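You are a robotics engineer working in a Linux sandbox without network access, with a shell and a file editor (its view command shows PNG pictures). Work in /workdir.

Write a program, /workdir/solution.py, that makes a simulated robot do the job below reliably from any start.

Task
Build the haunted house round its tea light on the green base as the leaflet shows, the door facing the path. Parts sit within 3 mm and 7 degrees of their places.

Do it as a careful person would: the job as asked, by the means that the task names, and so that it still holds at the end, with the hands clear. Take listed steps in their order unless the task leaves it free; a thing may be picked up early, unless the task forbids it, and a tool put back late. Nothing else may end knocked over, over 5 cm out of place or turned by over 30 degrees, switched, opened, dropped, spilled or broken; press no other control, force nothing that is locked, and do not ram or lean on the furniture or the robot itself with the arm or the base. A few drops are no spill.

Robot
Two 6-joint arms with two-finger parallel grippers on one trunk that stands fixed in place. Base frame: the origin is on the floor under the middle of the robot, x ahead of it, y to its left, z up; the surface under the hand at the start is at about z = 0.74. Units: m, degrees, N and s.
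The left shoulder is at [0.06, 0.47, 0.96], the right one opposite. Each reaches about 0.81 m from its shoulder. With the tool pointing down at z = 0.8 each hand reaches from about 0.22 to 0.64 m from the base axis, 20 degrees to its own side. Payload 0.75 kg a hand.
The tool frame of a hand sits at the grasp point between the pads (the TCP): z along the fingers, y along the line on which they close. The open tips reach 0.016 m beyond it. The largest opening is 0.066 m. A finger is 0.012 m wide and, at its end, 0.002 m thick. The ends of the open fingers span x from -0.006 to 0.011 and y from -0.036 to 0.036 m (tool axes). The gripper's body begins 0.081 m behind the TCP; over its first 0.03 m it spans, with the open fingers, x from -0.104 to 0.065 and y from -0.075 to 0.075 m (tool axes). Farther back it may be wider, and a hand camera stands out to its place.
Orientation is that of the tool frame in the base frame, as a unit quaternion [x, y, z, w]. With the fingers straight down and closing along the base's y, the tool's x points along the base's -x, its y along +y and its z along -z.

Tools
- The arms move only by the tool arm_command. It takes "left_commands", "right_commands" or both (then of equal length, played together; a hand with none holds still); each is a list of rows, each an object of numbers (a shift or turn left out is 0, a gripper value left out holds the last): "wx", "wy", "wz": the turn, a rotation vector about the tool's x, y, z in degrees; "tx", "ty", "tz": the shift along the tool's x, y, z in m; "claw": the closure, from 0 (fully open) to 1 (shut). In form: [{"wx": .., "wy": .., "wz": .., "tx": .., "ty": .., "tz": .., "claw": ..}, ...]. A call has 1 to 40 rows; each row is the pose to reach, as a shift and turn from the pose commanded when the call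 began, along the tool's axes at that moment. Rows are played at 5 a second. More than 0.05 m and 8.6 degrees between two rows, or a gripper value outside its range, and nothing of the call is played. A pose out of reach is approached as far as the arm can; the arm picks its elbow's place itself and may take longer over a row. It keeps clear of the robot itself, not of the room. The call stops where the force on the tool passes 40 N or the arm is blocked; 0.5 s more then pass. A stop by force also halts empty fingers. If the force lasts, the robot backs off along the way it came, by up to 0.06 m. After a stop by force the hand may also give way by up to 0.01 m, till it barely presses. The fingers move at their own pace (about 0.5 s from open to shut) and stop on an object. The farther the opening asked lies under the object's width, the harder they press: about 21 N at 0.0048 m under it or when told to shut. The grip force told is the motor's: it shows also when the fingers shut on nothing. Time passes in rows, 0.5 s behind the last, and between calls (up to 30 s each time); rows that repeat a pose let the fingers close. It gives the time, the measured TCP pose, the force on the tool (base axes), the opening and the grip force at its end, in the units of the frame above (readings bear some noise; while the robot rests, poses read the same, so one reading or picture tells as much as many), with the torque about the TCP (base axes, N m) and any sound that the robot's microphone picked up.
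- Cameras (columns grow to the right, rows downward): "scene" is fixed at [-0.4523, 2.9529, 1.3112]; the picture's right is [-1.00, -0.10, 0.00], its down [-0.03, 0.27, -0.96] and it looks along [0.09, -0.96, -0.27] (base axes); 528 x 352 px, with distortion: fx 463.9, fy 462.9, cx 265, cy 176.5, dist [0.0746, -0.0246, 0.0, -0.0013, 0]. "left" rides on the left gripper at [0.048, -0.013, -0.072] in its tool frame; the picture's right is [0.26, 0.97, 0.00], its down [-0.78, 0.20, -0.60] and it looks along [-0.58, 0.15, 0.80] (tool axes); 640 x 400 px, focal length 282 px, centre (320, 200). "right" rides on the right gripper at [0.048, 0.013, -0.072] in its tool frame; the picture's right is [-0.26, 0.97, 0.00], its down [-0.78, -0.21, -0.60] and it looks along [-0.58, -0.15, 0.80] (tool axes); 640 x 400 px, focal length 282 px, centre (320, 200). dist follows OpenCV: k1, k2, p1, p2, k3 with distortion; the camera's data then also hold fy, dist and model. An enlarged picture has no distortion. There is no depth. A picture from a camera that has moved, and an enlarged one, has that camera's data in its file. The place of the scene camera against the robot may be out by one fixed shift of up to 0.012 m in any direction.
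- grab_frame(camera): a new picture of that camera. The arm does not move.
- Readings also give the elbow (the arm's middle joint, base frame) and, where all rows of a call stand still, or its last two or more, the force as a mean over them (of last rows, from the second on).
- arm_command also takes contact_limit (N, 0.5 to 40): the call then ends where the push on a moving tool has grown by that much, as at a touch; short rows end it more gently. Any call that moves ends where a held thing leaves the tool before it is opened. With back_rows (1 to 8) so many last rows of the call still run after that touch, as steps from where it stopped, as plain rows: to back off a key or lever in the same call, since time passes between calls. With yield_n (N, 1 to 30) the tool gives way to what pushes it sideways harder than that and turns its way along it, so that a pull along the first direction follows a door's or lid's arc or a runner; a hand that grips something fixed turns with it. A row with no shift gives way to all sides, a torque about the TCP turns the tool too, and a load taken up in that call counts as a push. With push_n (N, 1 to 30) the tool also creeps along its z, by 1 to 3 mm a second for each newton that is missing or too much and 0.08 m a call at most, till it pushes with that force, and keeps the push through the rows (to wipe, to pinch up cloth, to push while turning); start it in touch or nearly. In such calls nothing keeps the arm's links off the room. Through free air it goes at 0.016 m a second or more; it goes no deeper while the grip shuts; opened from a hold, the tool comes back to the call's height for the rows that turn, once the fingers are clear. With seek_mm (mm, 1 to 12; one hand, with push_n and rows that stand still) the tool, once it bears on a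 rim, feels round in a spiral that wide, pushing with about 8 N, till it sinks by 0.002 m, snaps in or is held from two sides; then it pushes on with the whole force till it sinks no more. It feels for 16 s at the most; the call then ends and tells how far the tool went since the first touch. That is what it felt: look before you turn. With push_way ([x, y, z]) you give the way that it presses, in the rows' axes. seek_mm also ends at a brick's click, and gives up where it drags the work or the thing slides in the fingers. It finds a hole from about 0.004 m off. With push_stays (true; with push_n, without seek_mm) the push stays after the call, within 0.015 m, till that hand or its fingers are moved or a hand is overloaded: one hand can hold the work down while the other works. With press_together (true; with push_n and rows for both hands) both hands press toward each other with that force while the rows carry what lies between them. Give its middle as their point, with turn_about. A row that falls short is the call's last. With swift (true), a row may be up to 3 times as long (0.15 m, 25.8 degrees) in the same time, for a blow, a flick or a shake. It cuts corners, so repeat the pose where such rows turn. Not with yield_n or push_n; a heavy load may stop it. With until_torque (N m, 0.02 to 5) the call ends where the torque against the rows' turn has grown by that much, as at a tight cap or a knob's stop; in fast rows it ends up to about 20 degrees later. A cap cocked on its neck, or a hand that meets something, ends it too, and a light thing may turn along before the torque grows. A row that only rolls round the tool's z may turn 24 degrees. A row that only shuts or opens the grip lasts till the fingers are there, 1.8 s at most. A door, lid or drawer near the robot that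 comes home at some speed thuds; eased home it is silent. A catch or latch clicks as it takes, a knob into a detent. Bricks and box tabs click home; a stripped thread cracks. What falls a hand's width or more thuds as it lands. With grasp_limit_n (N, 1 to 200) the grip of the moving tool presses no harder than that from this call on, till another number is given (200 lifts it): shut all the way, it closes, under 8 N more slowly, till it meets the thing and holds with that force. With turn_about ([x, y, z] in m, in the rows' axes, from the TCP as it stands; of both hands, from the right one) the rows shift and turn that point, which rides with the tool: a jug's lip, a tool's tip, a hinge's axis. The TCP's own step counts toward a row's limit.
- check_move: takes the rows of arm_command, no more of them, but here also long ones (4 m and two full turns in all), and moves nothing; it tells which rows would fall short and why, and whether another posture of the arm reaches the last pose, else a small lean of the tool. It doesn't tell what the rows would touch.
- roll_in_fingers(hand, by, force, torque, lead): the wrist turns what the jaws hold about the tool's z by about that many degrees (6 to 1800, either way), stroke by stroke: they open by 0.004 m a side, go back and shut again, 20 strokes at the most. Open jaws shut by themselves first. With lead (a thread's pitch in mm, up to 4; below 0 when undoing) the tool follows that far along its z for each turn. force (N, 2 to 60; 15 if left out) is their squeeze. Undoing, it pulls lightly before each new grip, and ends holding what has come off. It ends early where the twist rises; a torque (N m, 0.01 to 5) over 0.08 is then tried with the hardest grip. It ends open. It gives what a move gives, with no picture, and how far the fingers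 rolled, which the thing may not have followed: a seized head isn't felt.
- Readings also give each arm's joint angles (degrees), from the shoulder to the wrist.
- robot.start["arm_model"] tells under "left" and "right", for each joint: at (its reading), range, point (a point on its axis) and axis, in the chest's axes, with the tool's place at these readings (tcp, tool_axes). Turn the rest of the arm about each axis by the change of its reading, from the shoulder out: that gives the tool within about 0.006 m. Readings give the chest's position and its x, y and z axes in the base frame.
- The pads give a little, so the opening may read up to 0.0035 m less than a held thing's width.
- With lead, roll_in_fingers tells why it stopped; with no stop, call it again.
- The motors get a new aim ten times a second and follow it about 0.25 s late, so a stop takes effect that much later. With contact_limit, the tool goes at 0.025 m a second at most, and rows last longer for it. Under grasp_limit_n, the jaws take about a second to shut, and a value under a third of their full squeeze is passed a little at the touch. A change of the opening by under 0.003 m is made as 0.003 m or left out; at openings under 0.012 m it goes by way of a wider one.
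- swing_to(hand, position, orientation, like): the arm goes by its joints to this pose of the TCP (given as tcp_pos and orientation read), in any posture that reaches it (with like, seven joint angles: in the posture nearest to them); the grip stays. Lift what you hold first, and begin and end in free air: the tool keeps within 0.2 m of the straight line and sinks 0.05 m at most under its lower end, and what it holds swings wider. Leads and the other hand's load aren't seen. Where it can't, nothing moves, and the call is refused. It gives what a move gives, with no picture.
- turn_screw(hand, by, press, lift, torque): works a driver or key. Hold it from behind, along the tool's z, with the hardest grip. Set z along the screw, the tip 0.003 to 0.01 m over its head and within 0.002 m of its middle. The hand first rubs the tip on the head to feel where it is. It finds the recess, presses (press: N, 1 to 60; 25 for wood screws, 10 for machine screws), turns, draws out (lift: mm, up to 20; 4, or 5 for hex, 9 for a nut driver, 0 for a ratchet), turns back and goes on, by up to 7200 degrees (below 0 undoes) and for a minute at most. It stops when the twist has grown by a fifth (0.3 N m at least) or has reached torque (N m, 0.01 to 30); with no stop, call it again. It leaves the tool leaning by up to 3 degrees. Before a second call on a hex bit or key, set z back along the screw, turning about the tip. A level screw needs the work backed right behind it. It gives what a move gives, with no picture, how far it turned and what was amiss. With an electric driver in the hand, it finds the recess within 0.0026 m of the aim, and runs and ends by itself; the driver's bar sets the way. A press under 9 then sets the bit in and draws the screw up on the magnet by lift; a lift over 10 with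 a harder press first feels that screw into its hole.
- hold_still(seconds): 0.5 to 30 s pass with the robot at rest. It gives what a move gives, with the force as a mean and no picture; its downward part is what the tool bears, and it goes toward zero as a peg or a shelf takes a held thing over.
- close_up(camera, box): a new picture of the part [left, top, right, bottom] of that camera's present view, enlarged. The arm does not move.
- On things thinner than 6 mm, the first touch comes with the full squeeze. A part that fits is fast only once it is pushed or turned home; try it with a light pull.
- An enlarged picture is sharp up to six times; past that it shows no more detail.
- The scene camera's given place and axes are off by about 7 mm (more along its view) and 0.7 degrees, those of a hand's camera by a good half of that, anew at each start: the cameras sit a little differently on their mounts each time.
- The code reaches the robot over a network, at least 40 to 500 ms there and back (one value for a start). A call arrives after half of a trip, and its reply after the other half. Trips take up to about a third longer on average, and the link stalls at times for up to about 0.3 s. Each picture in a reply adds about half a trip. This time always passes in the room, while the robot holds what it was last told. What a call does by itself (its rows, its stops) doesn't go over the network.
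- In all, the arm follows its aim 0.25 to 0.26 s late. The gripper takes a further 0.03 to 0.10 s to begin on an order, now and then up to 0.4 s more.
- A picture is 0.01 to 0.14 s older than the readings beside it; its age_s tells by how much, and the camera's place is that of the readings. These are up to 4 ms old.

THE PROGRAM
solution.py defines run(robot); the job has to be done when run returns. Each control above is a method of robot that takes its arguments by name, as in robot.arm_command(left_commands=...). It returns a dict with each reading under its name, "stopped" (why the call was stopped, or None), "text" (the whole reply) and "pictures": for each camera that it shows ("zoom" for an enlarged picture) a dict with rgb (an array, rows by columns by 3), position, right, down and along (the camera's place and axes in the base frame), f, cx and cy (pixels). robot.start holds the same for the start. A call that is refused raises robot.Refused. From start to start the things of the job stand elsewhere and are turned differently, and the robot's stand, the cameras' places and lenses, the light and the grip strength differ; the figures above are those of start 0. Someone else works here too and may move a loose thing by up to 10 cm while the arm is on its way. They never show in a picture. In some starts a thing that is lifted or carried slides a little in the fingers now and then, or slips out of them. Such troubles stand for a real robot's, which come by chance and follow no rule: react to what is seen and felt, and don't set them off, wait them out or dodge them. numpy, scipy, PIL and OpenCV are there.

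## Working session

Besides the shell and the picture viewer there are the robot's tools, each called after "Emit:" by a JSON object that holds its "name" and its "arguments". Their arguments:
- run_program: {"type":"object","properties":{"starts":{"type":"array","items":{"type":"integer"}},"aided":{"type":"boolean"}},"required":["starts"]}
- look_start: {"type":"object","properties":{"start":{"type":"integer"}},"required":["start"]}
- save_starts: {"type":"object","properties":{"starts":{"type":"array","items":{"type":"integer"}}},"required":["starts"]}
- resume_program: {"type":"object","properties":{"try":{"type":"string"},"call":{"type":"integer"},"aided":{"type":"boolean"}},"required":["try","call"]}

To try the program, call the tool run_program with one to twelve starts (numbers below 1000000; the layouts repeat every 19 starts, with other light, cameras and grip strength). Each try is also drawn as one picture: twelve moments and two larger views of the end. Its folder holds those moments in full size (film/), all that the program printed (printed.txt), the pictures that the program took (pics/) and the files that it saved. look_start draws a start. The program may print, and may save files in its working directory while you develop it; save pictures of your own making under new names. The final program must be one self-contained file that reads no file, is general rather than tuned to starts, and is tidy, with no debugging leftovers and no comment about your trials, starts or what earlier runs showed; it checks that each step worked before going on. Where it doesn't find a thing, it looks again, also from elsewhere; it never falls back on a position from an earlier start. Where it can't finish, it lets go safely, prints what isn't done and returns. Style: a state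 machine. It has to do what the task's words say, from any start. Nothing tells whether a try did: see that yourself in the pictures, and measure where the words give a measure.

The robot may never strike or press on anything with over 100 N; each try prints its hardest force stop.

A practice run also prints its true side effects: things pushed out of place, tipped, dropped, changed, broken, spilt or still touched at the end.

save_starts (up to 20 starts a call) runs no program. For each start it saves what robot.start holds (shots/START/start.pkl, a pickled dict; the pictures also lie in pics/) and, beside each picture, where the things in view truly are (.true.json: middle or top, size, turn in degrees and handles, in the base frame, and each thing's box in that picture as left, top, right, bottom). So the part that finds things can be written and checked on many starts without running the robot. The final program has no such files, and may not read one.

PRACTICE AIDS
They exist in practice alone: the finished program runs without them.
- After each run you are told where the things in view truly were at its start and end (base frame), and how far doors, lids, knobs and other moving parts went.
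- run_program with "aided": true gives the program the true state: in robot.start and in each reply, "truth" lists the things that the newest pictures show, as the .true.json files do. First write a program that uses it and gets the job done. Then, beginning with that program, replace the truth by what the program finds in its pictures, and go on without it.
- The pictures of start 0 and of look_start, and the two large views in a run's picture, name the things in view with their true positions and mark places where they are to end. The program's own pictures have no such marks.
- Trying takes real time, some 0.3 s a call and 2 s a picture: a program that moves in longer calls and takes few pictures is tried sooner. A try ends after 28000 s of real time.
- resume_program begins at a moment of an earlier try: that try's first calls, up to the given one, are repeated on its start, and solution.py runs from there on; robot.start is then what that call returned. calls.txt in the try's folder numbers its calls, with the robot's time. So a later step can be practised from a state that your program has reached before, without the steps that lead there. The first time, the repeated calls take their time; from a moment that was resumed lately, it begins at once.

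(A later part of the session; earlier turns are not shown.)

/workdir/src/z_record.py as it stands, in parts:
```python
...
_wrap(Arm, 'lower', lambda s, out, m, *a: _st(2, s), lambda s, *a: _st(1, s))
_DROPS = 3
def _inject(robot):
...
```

```bash
cd /workdir/src; sed -i 's/^_DROPS = 3/_DROPS = 0/' z_record.py; cat a_geo.py b_shape.py c_body.py
```

```text
"""Builds the haunted house on its green base with two arms and their hand cameras.

Things are found by fitting their edges in the pictures. The arms calibrate themselves on the
base, slide it to where both reach it, and then set in one part after another, in the order
of the leaflet. Lengths are in metres and angles in radians, but shapes are drawn in mm.
"""
import collections
import contextlib
import copy
import functools
import itertools

import cv2
import numpy as np
from numpy.lib.stride_tricks import sliding_window_view
from scipy.linalg import block_diag
from scipy.sparse import csr_matrix
from scipy.sparse.csgraph import dijkstra
from scipy.spatial import ConvexHull, Delaunay, cKDTree
from scipy.spatial.distance import cdist
from scipy.spatial.transform import Rotation

MM = 0.001
DEG = np.pi / 180
TABLE = 0.74
UP = np.array([0.0, 0.0, 1.0])


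# ---------------------------------------------------------------- frames

def rotation(axis, angle):
    R = np.zeros(np.shape(angle) + (3, 3))
    i, j = (axis + 1) % 3, (axis + 2) % 3
    R[..., axis, axis] = 1
    R[..., i, i] = R[..., j, j] = np.cos(angle)
    R[..., j, i], R[..., i, j] = np.sin(angle), -np.sin(angle)
    return R


def rx(angle):
    return rotation(0, angle)


def ry(angle):
    return rotation(1, angle)


def rz(angle):
    return rotation(2, angle)


def frame(R, p=(0, 0, 0)):
    T = np.zeros(np.broadcast_shapes(np.shape(R)[:-2], np.shape(p)[:-1]) + (4, 4))
    T[..., :3, :3], T[..., :3, 3], T[..., 3, 3] = R, p, 1
    return T


def shift(p):
    return frame(np.eye(3), p)


def raised(T, height):
    return shift(np.multiply.outer(height, UP)) @ T


def inv(T):
    R = np.swapaxes(T[..., :3, :3], -1, -2)
    return frame(R, -(R @ T[..., :3, 3:])[..., 0])


def apply(T, points):
    """The points as the frame T carries them; many frames give as many sets of points."""
    origin = T[:3, 3] if T.ndim == 2 else T[..., None, :3, 3]
    return np.asarray(points) @ np.swapaxes(T[..., :3, :3], -1, -2) + origin


def twist(v):
    """The frame that is shifted by v[:3] and turned by the rotation vector v[3:]."""
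    return frame(Rotation.from_rotvec(v[..., 3:]).as_matrix(), v[..., :3])


def untwist(T):
    return np.concatenate([T[..., :3, 3], Rotation.from_matrix(T[..., :3, :3]).as_rotvec()], -1)


def adjoint(T):
    """Turns a twist in T's own frame into one in the frame that T is given in."""
    R = T[:3, :3]
    return np.block([[R, np.cross(T[:3, 3], R.T).T], [np.zeros((3, 3)), R]])


def norm(v):
    return np.linalg.norm(v, axis=-1)


def unit(v):
    v = np.asarray(v, float)
    return v / np.maximum(norm(v), 1e-12)[..., None]


def yaw_of(T):
    return np.arctan2(T[..., 1, 0], T[..., 0, 0])


def lean_of(T):
    return np.arccos(np.clip(T[..., 2, 2], -1, 1))


def wrap(angle):
    return (angle + np.pi) % (2 * np.pi) - np.pi


def levelled(T):
    """The frame set flat on the table."""
    return frame(rz(yaw_of(T)), np.r_[T[:2, 3], TABLE])


def grid(*axes):
    """All combinations of these values, one a row."""
    return np.stack(np.meshgrid(*axes, indexing='ij'), -1).reshape(-1, len(axes))


def spread(shifts, turns):
    """The covariance of a pose from its deviations along and about x, y, z in mm and degrees."""
    return np.diag(np.square(np.r_[np.ones(3) * shifts * MM, np.ones(3) * turns * DEG]))


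def level_spread(pose, along, about, up=0.5, lean=0.2):
    """Such a covariance, in the pose's own frame, for deviations on the table."""
    R = adjoint(frame(pose[:3, :3].T))
    return R @ spread((along, along, up), (lean, lean, about)) @ R.T
from a_geo import *
#---
# ---------------------------------------------------------------- shapes

def rect(w, d, x=0.0, y=0.0, r=0.0, n=5):
    """The outline of a rectangle about (x, y), with corners of n points rounded by r."""
    out = []
    for k, (sx, sy) in enumerate([(1, 1), (-1, 1), (-1, -1), (1, -1)]):
        for a in (k + np.linspace(0, 1, n if r else 1)) * np.pi / 2:
            out.append([x + sx * (w / 2 - r) + r * np.cos(a), y + sy * (d / 2 - r) + r * np.sin(a)])
    return np.array(out)


def circle(r, x=0.0, y=0.0, n=32):
    a = np.arange(n) * 2 * np.pi / n
    return np.c_[x + r * np.cos(a), y + r * np.sin(a)]


def arch(w, bottom, top, x=0.0):
    bow = circle(w / 2, x, top - w / 2, 20)[:11]
    return np.vstack([[x + w / 2, bottom], bow, [x - w / 2, bottom]])


def mirrored(half):
    """An outline from its right half, listed from the bottom up."""
    half = np.array(half, float)
    return np.vstack([half, half[half[:, 0] > 0][::-1] * [-1, 1]])


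def level(outline, z):
    return np.c_[outline, np.full(len(outline), float(z))]


def upright(outline, y):
    return np.c_[outline[:, 0], np.full(len(outline), float(y)), outline[:, 1]]


def area_normal(ring):
    return unit(np.cross(ring, np.roll(ring, -1, 0)).sum(0))


class Shape:
    """A body as edges to find in pictures and as convex lumps that hide and collide."""

    def __init__(self):
        self.edges = np.zeros((0, 4, 3))        # two ends and the normals of the two faces
        self.marked = np.zeros(0, bool)         # shows even where it is no outline
        self.lumps = []                         # corners of each
        self.planes, self.starts = np.zeros((0, 4)), []

    def add_edges(self, a, b, n1, n2, marked=None):
        rows = np.stack(np.broadcast_arrays(a * MM, b * MM, n1, n2), 1)
        if marked is None:
            marked = (rows[:, 2] * rows[:, 3]).sum(1) < np.cos(35 * DEG)
        self.edges = np.concatenate([self.edges, rows])
        self.marked = np.r_[self.marked, np.broadcast_to(marked, len(rows))]

    def add_lumps(self, lumps, planes, starts):
        self.starts += [len(self.planes) + k for k in starts]
        self.planes = np.vstack([self.planes, planes])
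        self.lumps += lumps
        self.corners = np.vstack(self.lumps)
        self.low, self.high = self.corners.min(0), self.corners.max(0)
        self.middle = (self.low + self.high) / 2
        self.radius = norm(self.corners - self.middle).max()
        return self

    def lump(self, *rings):
        points = np.vstack(rings) * MM
        hull = ConvexHull(points)
        box = np.r_[np.c_[np.eye(3), -points.max(0)], np.c_[-np.eye(3), points.min(0)]]
        planes = np.unique(np.r_[hull.equations, box].round(6), axis=0)
        return self.add_lumps([points[hull.vertices]], planes, [0])

    def loft(self, *rings, ends=(True, True), marked=None, convex=True):
        """The body through these outlines, which follow each other along their normal."""
        rings = np.array(rings)
        if area_normal(rings[0]) @ (rings[-1].mean(0) - rings[0].mean(0)) < 0:
            rings = rings[:, ::-1]
        ahead = np.roll(rings, -1, 1)
        sides = unit(np.cross(ahead[:-1] - rings[1:], ahead[1:] - rings[:-1]))
        faces = [-area_normal(rings[0])] + list(sides) + [area_normal(rings[-1])]
        for k in range(len(rings)):
            if (k > 0 or ends[0]) and (k < len(rings) - 1 or ends[1]):
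                self.add_edges(rings[k], ahead[k], faces[k], faces[k + 1], marked)
        for k, side in enumerate(sides):
            self.add_edges(rings[k], rings[k + 1], side, np.roll(side, 1, 0), marked)
        return self.lump(*rings) if convex else self

    def cutout(self, outline, thickness):
        """A flat figure that stands in the x-z plane."""
        front, back = upright(outline, -thickness / 2), upright(outline, thickness / 2)
        self.loft(front, back, convex=False)
        for corners in Delaunay(outline).simplices:
            middle = tuple(outline[corners].mean(0))
            if cv2.pointPolygonTest(outline.astype(np.float32), middle, True) > 0.05:
                self.lump(front[corners], back[corners])
        return self

    def mark(self, ring, normal=UP, closed=True):
        """An outline on a face: paint, or the rim of a socket."""
        a, b = (ring, np.roll(ring, -1, 0)) if closed else (ring[:-1], ring[1:])
        self.add_edges(a, b, normal, normal, True)
        return self

    def mark_faces(self, outline, y, turn=0.0, closed=True):
        """The same outline on the front and on the back."""
        for k in (-1, 1):
            self.mark(upright(outline, k * y) @ rz(turn).T, k * rz(turn)[:, 1], closed)
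        return self

    def join(self, other, pose):
        """Takes in another shape that stands at this pose."""
        edges = other.edges @ pose[:3, :3].T
        edges[:, :2] += pose[:3, 3]
        self.edges, self.marked = np.r_[self.edges, edges], np.r_[self.marked, other.marked]
        return self.add_lumps([apply(pose, c) for c in other.lumps], other.planes @ inv(pose), other.starts)

    def clearance(self, points, enough=0.06):
        """About how far these points lie outside the body, exactly only up to `enough`."""
        gap = functools.reduce(np.maximum, (np.abs(points - self.middle) - (self.high - self.middle)).T).T
        near = gap < enough
        if near.any():
            each = np.split(self.planes[:, :3] @ points[near].T + self.planes[:, 3:], self.starts[1:])
            gap[near] = np.min([lump.max(0) for lump in each], 0)
        return gap

    def hides(self, eye, points, margin):
        """Which points lie behind the body, grown by margin, as seen from eye."""
        rays = points - eye
        nearest = np.clip(rays @ (self.middle - eye) / (rays * rays).sum(1), 0, 1)
        hidden = norm(eye + nearest[:, None] * rays - self.middle) < self.radius + 2 * abs(margin)
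        if hidden.any():
            rate = rays[hidden] @ self.planes[:, :3].T
            rate[np.abs(rate) < 1e-12] = 1e-12
            t = (margin - self.planes[:, :3] @ eye - self.planes[:, 3]) / rate
            enter = np.maximum.reduceat(np.where(rate < 0, t, 0.0), self.starts, 1)
            leave = np.minimum.reduceat(np.where(rate > 0, t, 1.0), self.starts, 1)
            hidden[hidden] = (np.maximum(enter, 0) < np.minimum(leave, 1)).any(1)
        return hidden

    def filling(self, step):
        """Points of a grid of about that step which lie in the body."""
        counts = np.ceil((self.high - self.low) / step).astype(int)
        points = grid(*[np.linspace(a, b, 2 * n + 1)[1::2] for a, b, n in zip(self.low, self.high, counts)])
        return points[self.clearance(points) < 0]
from b_shape import *
#---
# ---------------------------------------------------------------- the robot's geometry

SIDES = ('left', 'right')
OUTWARD = {'left': 1, 'right': -1}
SHOULDER = {side: np.array([0.06, 0.47 * OUTWARD[side], 0.96]) for side in SIDES}
UPPER, UPPER_BEND, FORE, HAND = 0.3059, 11.22 * DEG, 0.3, 0.2
MOUNT = {'left': twist(np.r_[0.0483, -0.0129, -0.07245, np.radians([-31.16, -23.97, 72.44])]),
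         'right': twist(np.r_[0.0483, 0.0129, -0.07245, np.radians([-25.67, -33.42, 100.85])])}
FOCAL = 282.0
DOWN = np.diag([-1.0, 1.0, -1.0])
WIDEST = 0.066
PAD = np.array([0.003, 0.0, 0.008])             # where the fingers hold, in the tool's frame
FINGER = np.array([[16.4, -2, 8.5, 1], [-20, -14, 15.6, 17.6], [-45, -26, 26, 25], [-75, -26, 26, 25]])
JOINT_RANGE = np.radians([[-130, -90, 32, -168, 12, -168], [130, 69.8, 151, 168, 120, 168]])
JOINT_EASE = np.radians([10, 8, 26, 10, 22, 10])


def ease(q):
    """How well an arm works in these postures: 1 at best, below 0 where it doesn't."""
    return np.minimum((np.minimum(q - JOINT_RANGE[0], JOINT_RANGE[1] - q) / JOINT_EASE).min(-1), 1)


def motion(at, points, axes):
    """The twists, in the frame `at`, of unit turns about these axes: one column each."""
    R = at[:3, :3]
    return np.c_[np.cross(axes, at[:3, 3] - points) @ R, axes @ R].T


class Chain:
    """An arm's geometry, with the errors of its joints' zeros, its camera's mount and its shoulder."""

    def __init__(self, side, errors=np.zeros(18)):
        self.zeros = errors[:6]
        self.mount = twist(errors[6:12]) @ MOUNT[side]
        self.root = shift(SHOULDER[side]) @ twist(errors[12:])

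    def links(self, q):
        """The tool's frame, and for each joint a point on its axis and the axis' direction."""
        q = np.moveaxis(q + self.zeros, -1, 0)
        turned = self.root[:3, :3] @ rz(q[0])
        fore = turned @ ry(q[1] + q[2])
        rolled = fore @ rz(q[3])
        R = rolled @ ry(q[4]) @ rz(q[5])
        elbow = self.root[:3, 3] + (turned @ ry(q[1] + UPPER_BEND))[..., 2] * UPPER
        wrist = elbow + fore[..., 2] * FORE
        shoulder = np.broadcast_to(self.root[:3, 3], wrist.shape)
        axes = [turned[..., 2], turned[..., 1], turned[..., 1], fore[..., 2], rolled[..., 1], R[..., 2]]
        return (frame(R, wrist + HAND * R[..., 2]),
                np.stack([shoulder, shoulder, elbow, wrist, wrist, wrist], -2), np.stack(axes, -2))

    def tool(self, q):
        return self.links(q)[0]

    def joints(self, T):
        """Joint angles for tool frames, elbow up; the arm is stretched out where it can't reach."""
        T = inv(self.root) @ T
        w = T[..., :3, 3] - HAND * T[..., :3, 2]
        bend = np.arccos(np.clip(((w * w).sum(-1) - UPPER ** 2 - FORE ** 2) / (2 * UPPER * FORE), -1, 1))
        turn = np.arctan2(w[..., 1], w[..., 0])
        lift = np.arctan2(norm(w[..., :2]), w[..., 2]) - np.arctan2(FORE * np.sin(bend), UPPER + FORE * np.cos(bend))
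        M = ry(-lift - bend) @ rz(-turn) @ T[..., :3, :3]
        return np.stack([turn, lift - UPPER_BEND, bend + UPPER_BEND, np.arctan2(M[..., 1, 2], M[..., 0, 2]),
                         lean_of(M), np.arctan2(M[..., 2, 1], -M[..., 2, 0])], -1) - self.zeros

    def sharpen(self, q, T):
        """The joint angles that agree best with their readings q and with the tool frame read, T."""
        tool, points, axes = self.links(q)
        J, doubt = motion(tool, points, axes), spread(0.13, 0.055)
        return q + J.T @ np.linalg.solve(J @ J.T + doubt / (0.03 * DEG) ** 2, untwist(inv(tool) @ T))

    def body(self, q, balls):
        """Where a hand's balls and those of its forearm are in these postures, and their radii."""
        tool, points, axes = self.links(q)
        back = np.arange(1, 5)[:, None] * 0.06
        fore = points[..., None, 3, :] - back * axes[..., None, 3, :]
        return np.concatenate([apply(tool, balls[:, :3]), fore], -2), np.r_[balls[:, 3], [0.045] * len(back)]

    def looking(self, eye, point, roll=0.0):
        """The postures in which the camera at `eye` has the point in the part of its view that
        the fingers leave free."""
        ahead = unit(point - eye)
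        left = unit(np.cross(UP, ahead))
        R = np.stack([left, np.cross(ahead, left), ahead], -1) @ rz(roll) @ rx(-17 * DEG)
        return self.joints(frame(R, eye) @ inv(self.mount))

    def lookouts(self, point, distances, heights):
        """Postures with ease that look at the point from these distances and heights (degrees)."""
        sideways = np.radians(np.arange(-90, 91, 22.5))
        far, high, bearing, roll = grid(distances, np.radians(heights), sideways, sideways[::2]).T
        home = self.root[:3, 3] - point
        eyes = point + far[:, None] * (rz(np.arctan2(home[1], home[0]) + bearing) @ ry(-high))[..., 0]
        postures = self.looking(eyes, point, roll)
        return postures[(ease(postures) > 0.3) & (np.abs(eyes[:, :2] - [0.32, 0]) < [0.3, 0.62]).all(1)]


def fingertips(openings):
    """The four corners of the fingers' ends at each of these openings, in the tool's frame."""
    corners = level(grid(FINGER[0, 1:3], (-1, 1)), FINGER[0, 0]) * MM
    return corners + np.multiply.outer(openings / 2, np.sign(corners) * [0, 1, 0])


def above(tools, height):
    """The tool frames, each raised as far as needed to keep its fingertips at this height."""
    return raised(tools, np.maximum(height - apply(tools, fingertips(0.0))[..., 2].min(-1), 0))


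def backed(tools, distance=0.12):
    """The tool frames, each drawn back along its fingers."""
    return tools @ shift(-distance * UP)


def drawn(tools, distance):
    """The tool frames, each drawn up as steeply as can be with neither finger nearing the other's place."""
    closing = tools[..., :3, 1]
    return shift(np.multiply.outer(distance, unit(UP - closing * closing[..., 2:]))) @ tools


@functools.lru_cache
def finger_shape(opening):
    """The fingers as they hide things from the cameras."""
    shape = Shape()
    for k in (-1, 1):
        rings = [level(rect(b - a, t, (a + b) / 2, k * (opening / MM + t) / 2), z) for z, a, b, t in FINGER]
        shape.lump(*rings[:2]).lump(*rings[1:])
    return shape


def arm_shape(elbow):
    """A hand without its fingers, and its forearm, in the tool's frame."""
    shape = Shape()
    for outline, front, back in ((rect(50, 156), -72, -120), (rect(182, 66, -17), -68, -128), (rect(90, 90), -120, -240)):
        shape.lump(level(outline, front), level(outline, back))
    cube = grid(*[(-35, 35)] * 3)
    return shape.lump(cube - UP * HAND / MM, cube + elbow / MM)


@functools.lru_cache
def hand_balls(opening):
    """Balls (x, y, z, radius) in the tool's frame that cover a hand with its two cameras."""
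    balls = [(0, y, -96, 24) for y in np.linspace(-55, 55, 6)]
    balls += [(x, y, -101, 26) for x in (-35, -60, -82) for y in (-10, 10)]
    balls += [(56, -14, -84, 19), (56, 14, -84, 19), (30, 0, -96, 22), *[(0, 0, z, 42) for z in (-130, -165, -200)]]
    for z in (16.4, 11, 5, -2, -10, -19, -29, -40, -52, -66):
        a, b, t = (np.interp(-z, -FINGER[:, 0], FINGER[:, k]) for k in (1, 2, 3))
        r = min(t / 2, 6)
        for x, y in grid(np.linspace(a + r / 2, b - r / 2, 3), np.unique([r, t - r])):
            balls += [(x, k * (opening / MM / 2 + y), min(z, 16.4 - r), r) for k in (-1, 1)]
    return np.array(balls) * MM
```

```bash
cd /workdir/src; awk 'length>120 {print FILENAME":"FNR": "length}' [a-j]_*.py | awk '{print}' | tr '\n' ' '; echo; awk 'length>120' [a-j]_*.py | wc -l
```

```text
c_body.py:133: 122 d_kit.py:114: 135 d_kit.py:119: 123 d_kit.py:196: 125 e_vis.py:321: 125 e_vis.py:332: 121 g_room.py:73: 124 g_room.py:75: 124 g_room.py:144: 122 g_room.py:160: 122 g_room.py:178: 121 h_plan.py:73: 131 h_plan.py:102: 126 h_plan.py:118: 121 h_plan.py:150: 123 h_plan.py:170: 124 h_plan.py:221: 125 h_plan.py:242: 125 h_plan.py:268: 129 h_plan.py:278: 123 h_plan.py:287: 129 h_plan.py:305: 125 h_plan.py:318: 124 h_plan.py:394: 122 h_plan.py:418: 121 h_plan.py:429: 127 h_plan.py:431: 122 h_plan.py:440: 126 h_plan.py:455: 124 h_plan.py:475: 131 i_scout.py:56: 131 i_scout.py:60: 129 i_scout.py:78: 129 i_scout.py:88: 145 i_scout.py:89: 124 i_scout.py:162: 129 i_scout.py:169: 138 i_scout.py:188: 135 i_scout.py:232: 132 i_scout.py:252: 122 i_scout.py:271: 121 
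41
```

```bash
cd /workdir/src; cp -r ../src ../src_038; awk 'length>120 {print FILENAME":"FNR":"$0}' [a-j]_*.py
```

```text
c_body.py:133:    for outline, front, back in ((rect(50, 156), -72, -120), (rect(182, 66, -17), -68, -128), (rect(90, 90), -120, -240)):
d_kit.py:114:    pinches = [pinch(16, z=z, turn=a, cost=cost) for a in (0, 90) for z, cost in ((62, 0), (68, 0.05), (45, 0.2), (25, 0.4), (6, 0.5))]
d_kit.py:119:    faces = [pinch(5, z=55), pinch(5, z=60, cost=0.1)] + [pinch(5, x, 0, z, cost=0.5) for x, z in grid((-22, 22), (9, 55))]
d_kit.py:196:    pinches += [pinch(44, z=55, turn=90, cost=1.2), pinch(4.4, 2.8, 0, 62, 90, 1.5), pinch(3.6, 18, 0, 55, 90, 1.5, roll=32)]
e_vis.py:321:    answers = [cv2.blur(cv2.dilate(a, np.ones((3, 3))), (3, 3)) for a in (across / most) ** 8 * most ** 2 / (most ** 2 + 25)]
e_vis.py:332:        score = mean(way, at) + 0.4 * mean(8, (at - 1.5 * normals)[outline]) - 0.2 * mean(8, (at + 2 * normals)[outline])
g_room.py:73:        self.things = [Thing(kind) for kind in (BASE, LEAFLET, WALL_RACK, POST_RACK, STOREY, ROOF, LIGHT, CHIMNEY, CHIMNEY)]
g_room.py:75:        self.slots = [Seat(kind, rack, place, 10 * MM) for rack in self.things for kind, place in RACKED.get(rack.kind, [])]
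g_room.py:144:                gap[near] = np.minimum(gap[near], shape.clearance(apply(inv(pose), points[near]), reach + enough) - reach)
g_room.py:160:        places = self.cells[reached & ((self.cells[:, :2] > WORKTOP[0] - 0.02) & (self.cells[:, :2] < WORKTOP[1])).all(1)]
g_room.py:178:            cv2.fillConvexPoly(covered, cv2.convexHull(self.cell_of(apply(thing.pose, thing.shape.corners))[:, ::-1]), 1)
h_plan.py:73:                points = apply(np.r_[drawn(distinct, rises[:2, 0]), raised(drawn(distinct, 0.02), rises[2:] - 0.02)], balls[:, :3])
h_plan.py:102:                yield Move(costs[a, k, g], self.room.arms[a], thing, None, turns[k], grips[k, g], thing.kind.widths[g], slack)
h_plan.py:118:                move = Move(costs[a, k, g], self.room.arms[a], thing, seat, turns[k], grips[k, g], kind.widths[g], slack)
h_plan.py:150:        free = np.minimum(room.leeway(room.solids([thing])), room.distances(kept_free) - 0.02).ravel() - thing.shape.radius
h_plan.py:170:        loose = [thing for thing in room.things if thing in room.spare(thing.kind) and thing.kind not in (LEAFLET, *PLATES)]
h_plan.py:221:        costs = 0.15 * (1 + tools[..., 2, 2]) + self.tightness(tools, kind.widths + self.LOOSE, hand, thing, rises=RISES[:1])
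h_plan.py:242:                                            *map(np.radians, ((20, 45, 70, 95), (-50, -25, 0, 25, 50), range(0, 360, 30)))).T
h_plan.py:268:                    move = Move(costs[p, n], taker, thing, None, kind.turns[turns[n]], kind.grips[g], kind.widths[g], self.LOOSE)
h_plan.py:278:            if len(tried) < 12 and move.cost + 1.5 * EXCHANGE < best.cost and not any(move.like(other) for other in tried):
h_plan.py:287:        return self.exchange(arm, thing, inv(thing.place), arm.opening, self.prospects(thing, seats), self.offerings(arm, thing))
h_plan.py:305:                costs = np.array(picks[kind]) + self.tightness(part.pose @ kind.grips, kind.widths + self.LOOSE, built, part)
h_plan.py:318:        goals = grid(np.arange(0.28, 0.58, 0.02), np.arange(-0.1, 0.2, 0.02), now[2] + np.radians(np.arange(-120, 121, 15)))
h_plan.py:394:        return postures[:1 + (enough.argmax() if enough.any() else (clearance + 0.02 * heights[:len(postures)]).argmax())]
h_plan.py:418:            via = np.mean(routes[k], 0) + np.radians(self.chance.normal([0, -15, 10, 0, 0, 0], [20, 15, 25, 30, 25, 30]))
h_plan.py:429:        line[:, :3, 3] += np.linspace(first, last, count) * [1, 1, 0] - apply(line @ held.place, held.shape.middle[None])[:, 0]
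h_plan.py:431:        nodes = np.r_[[(0, 0, first[2] / step), (count - 1, 0, last[2] / step)], grid(range(count), range(-6, 7), levels)]
h_plan.py:440:                                                          + 1.5 * (room.read(room.distances(room.solids([held])), at) < 0.03))
h_plan.py:455:        near, far = (self.room.gaps(*arm.chain.body(q, arm.balls()), other, False).min() for q in (up[:1], np.r_[up, down]))
h_plan.py:475:        if lean_of(arm.pose @ frame(DOWN)) > 45 * DEG and self.room.gaps(points, balls[:, 3], self.room.solids(), False).min() < 0:
i_scout.py:56:            fits = [fit_edges([Fit(views, part.shape, pose, spread((0.7, 0.5, 0.5), (2, 0.7, 0.7)))], 2 * MM)[0] for pose in poses]
i_scout.py:60:        return fit_edges([Fit(fit.pictures, room.whole(holder)[0], fit.pose, level_spread(fit.pose, 1, 1, 0.7, 0.4))], 2 * MM)[0]
i_scout.py:78:        return [eye for kind, at, eye in self.refuted if kind is thing.kind and norm(at - apply(pose, kind.shape.middle)) < 0.03]
i_scout.py:88:            tops = [apply(plate.pose, 14 * MM * UP) for plate in solids if plate.kind in PLATES and norm((plate.pose - thing.pose)[:2, 3]) < 0.2]
i_scout.py:89:            fits += [self.match(view, thing, top, [rest], 0.08) for view in views for top in tops if view.sees(top[None])[0]
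i_scout.py:162:        points, edge_on = np.vstack([thing.points(12) for thing in stack]), apply(holder.pose, grid((-0.2, 0, 0.2), [0], [0.22]))
i_scout.py:169:                    fits.append(self.limbered(holder, *self.fit([holder], pictures, [level_spread(holder.pose, 4, 4, 0.7, 0.4)], 4 * MM)))
i_scout.py:188:                merit, posture = self.planner.lookout(arm, places[patch[np.argsort(-wanted[patch])[:30]]], (0.22, 0.3, 0.4), used=used)
i_scout.py:232:        covs = [pad @ spread((2, 0.7, 2), (0.8, 3, 0.8)) @ pad.T] + [level_spread(each.pose, 3, 2, 0.7, 0.4) for each in things[1:]]
i_scout.py:252:                best = max(best, *fit_edges([Fit(fit.pictures, fit.shape, pose, cov)], 3 * MM), key=lambda fit: fit.worth)
i_scout.py:271:            off = untwist(inv((below if below.good else part.parent).pose @ part.seat.spot @ middle) @ fit.pose @ middle)
```

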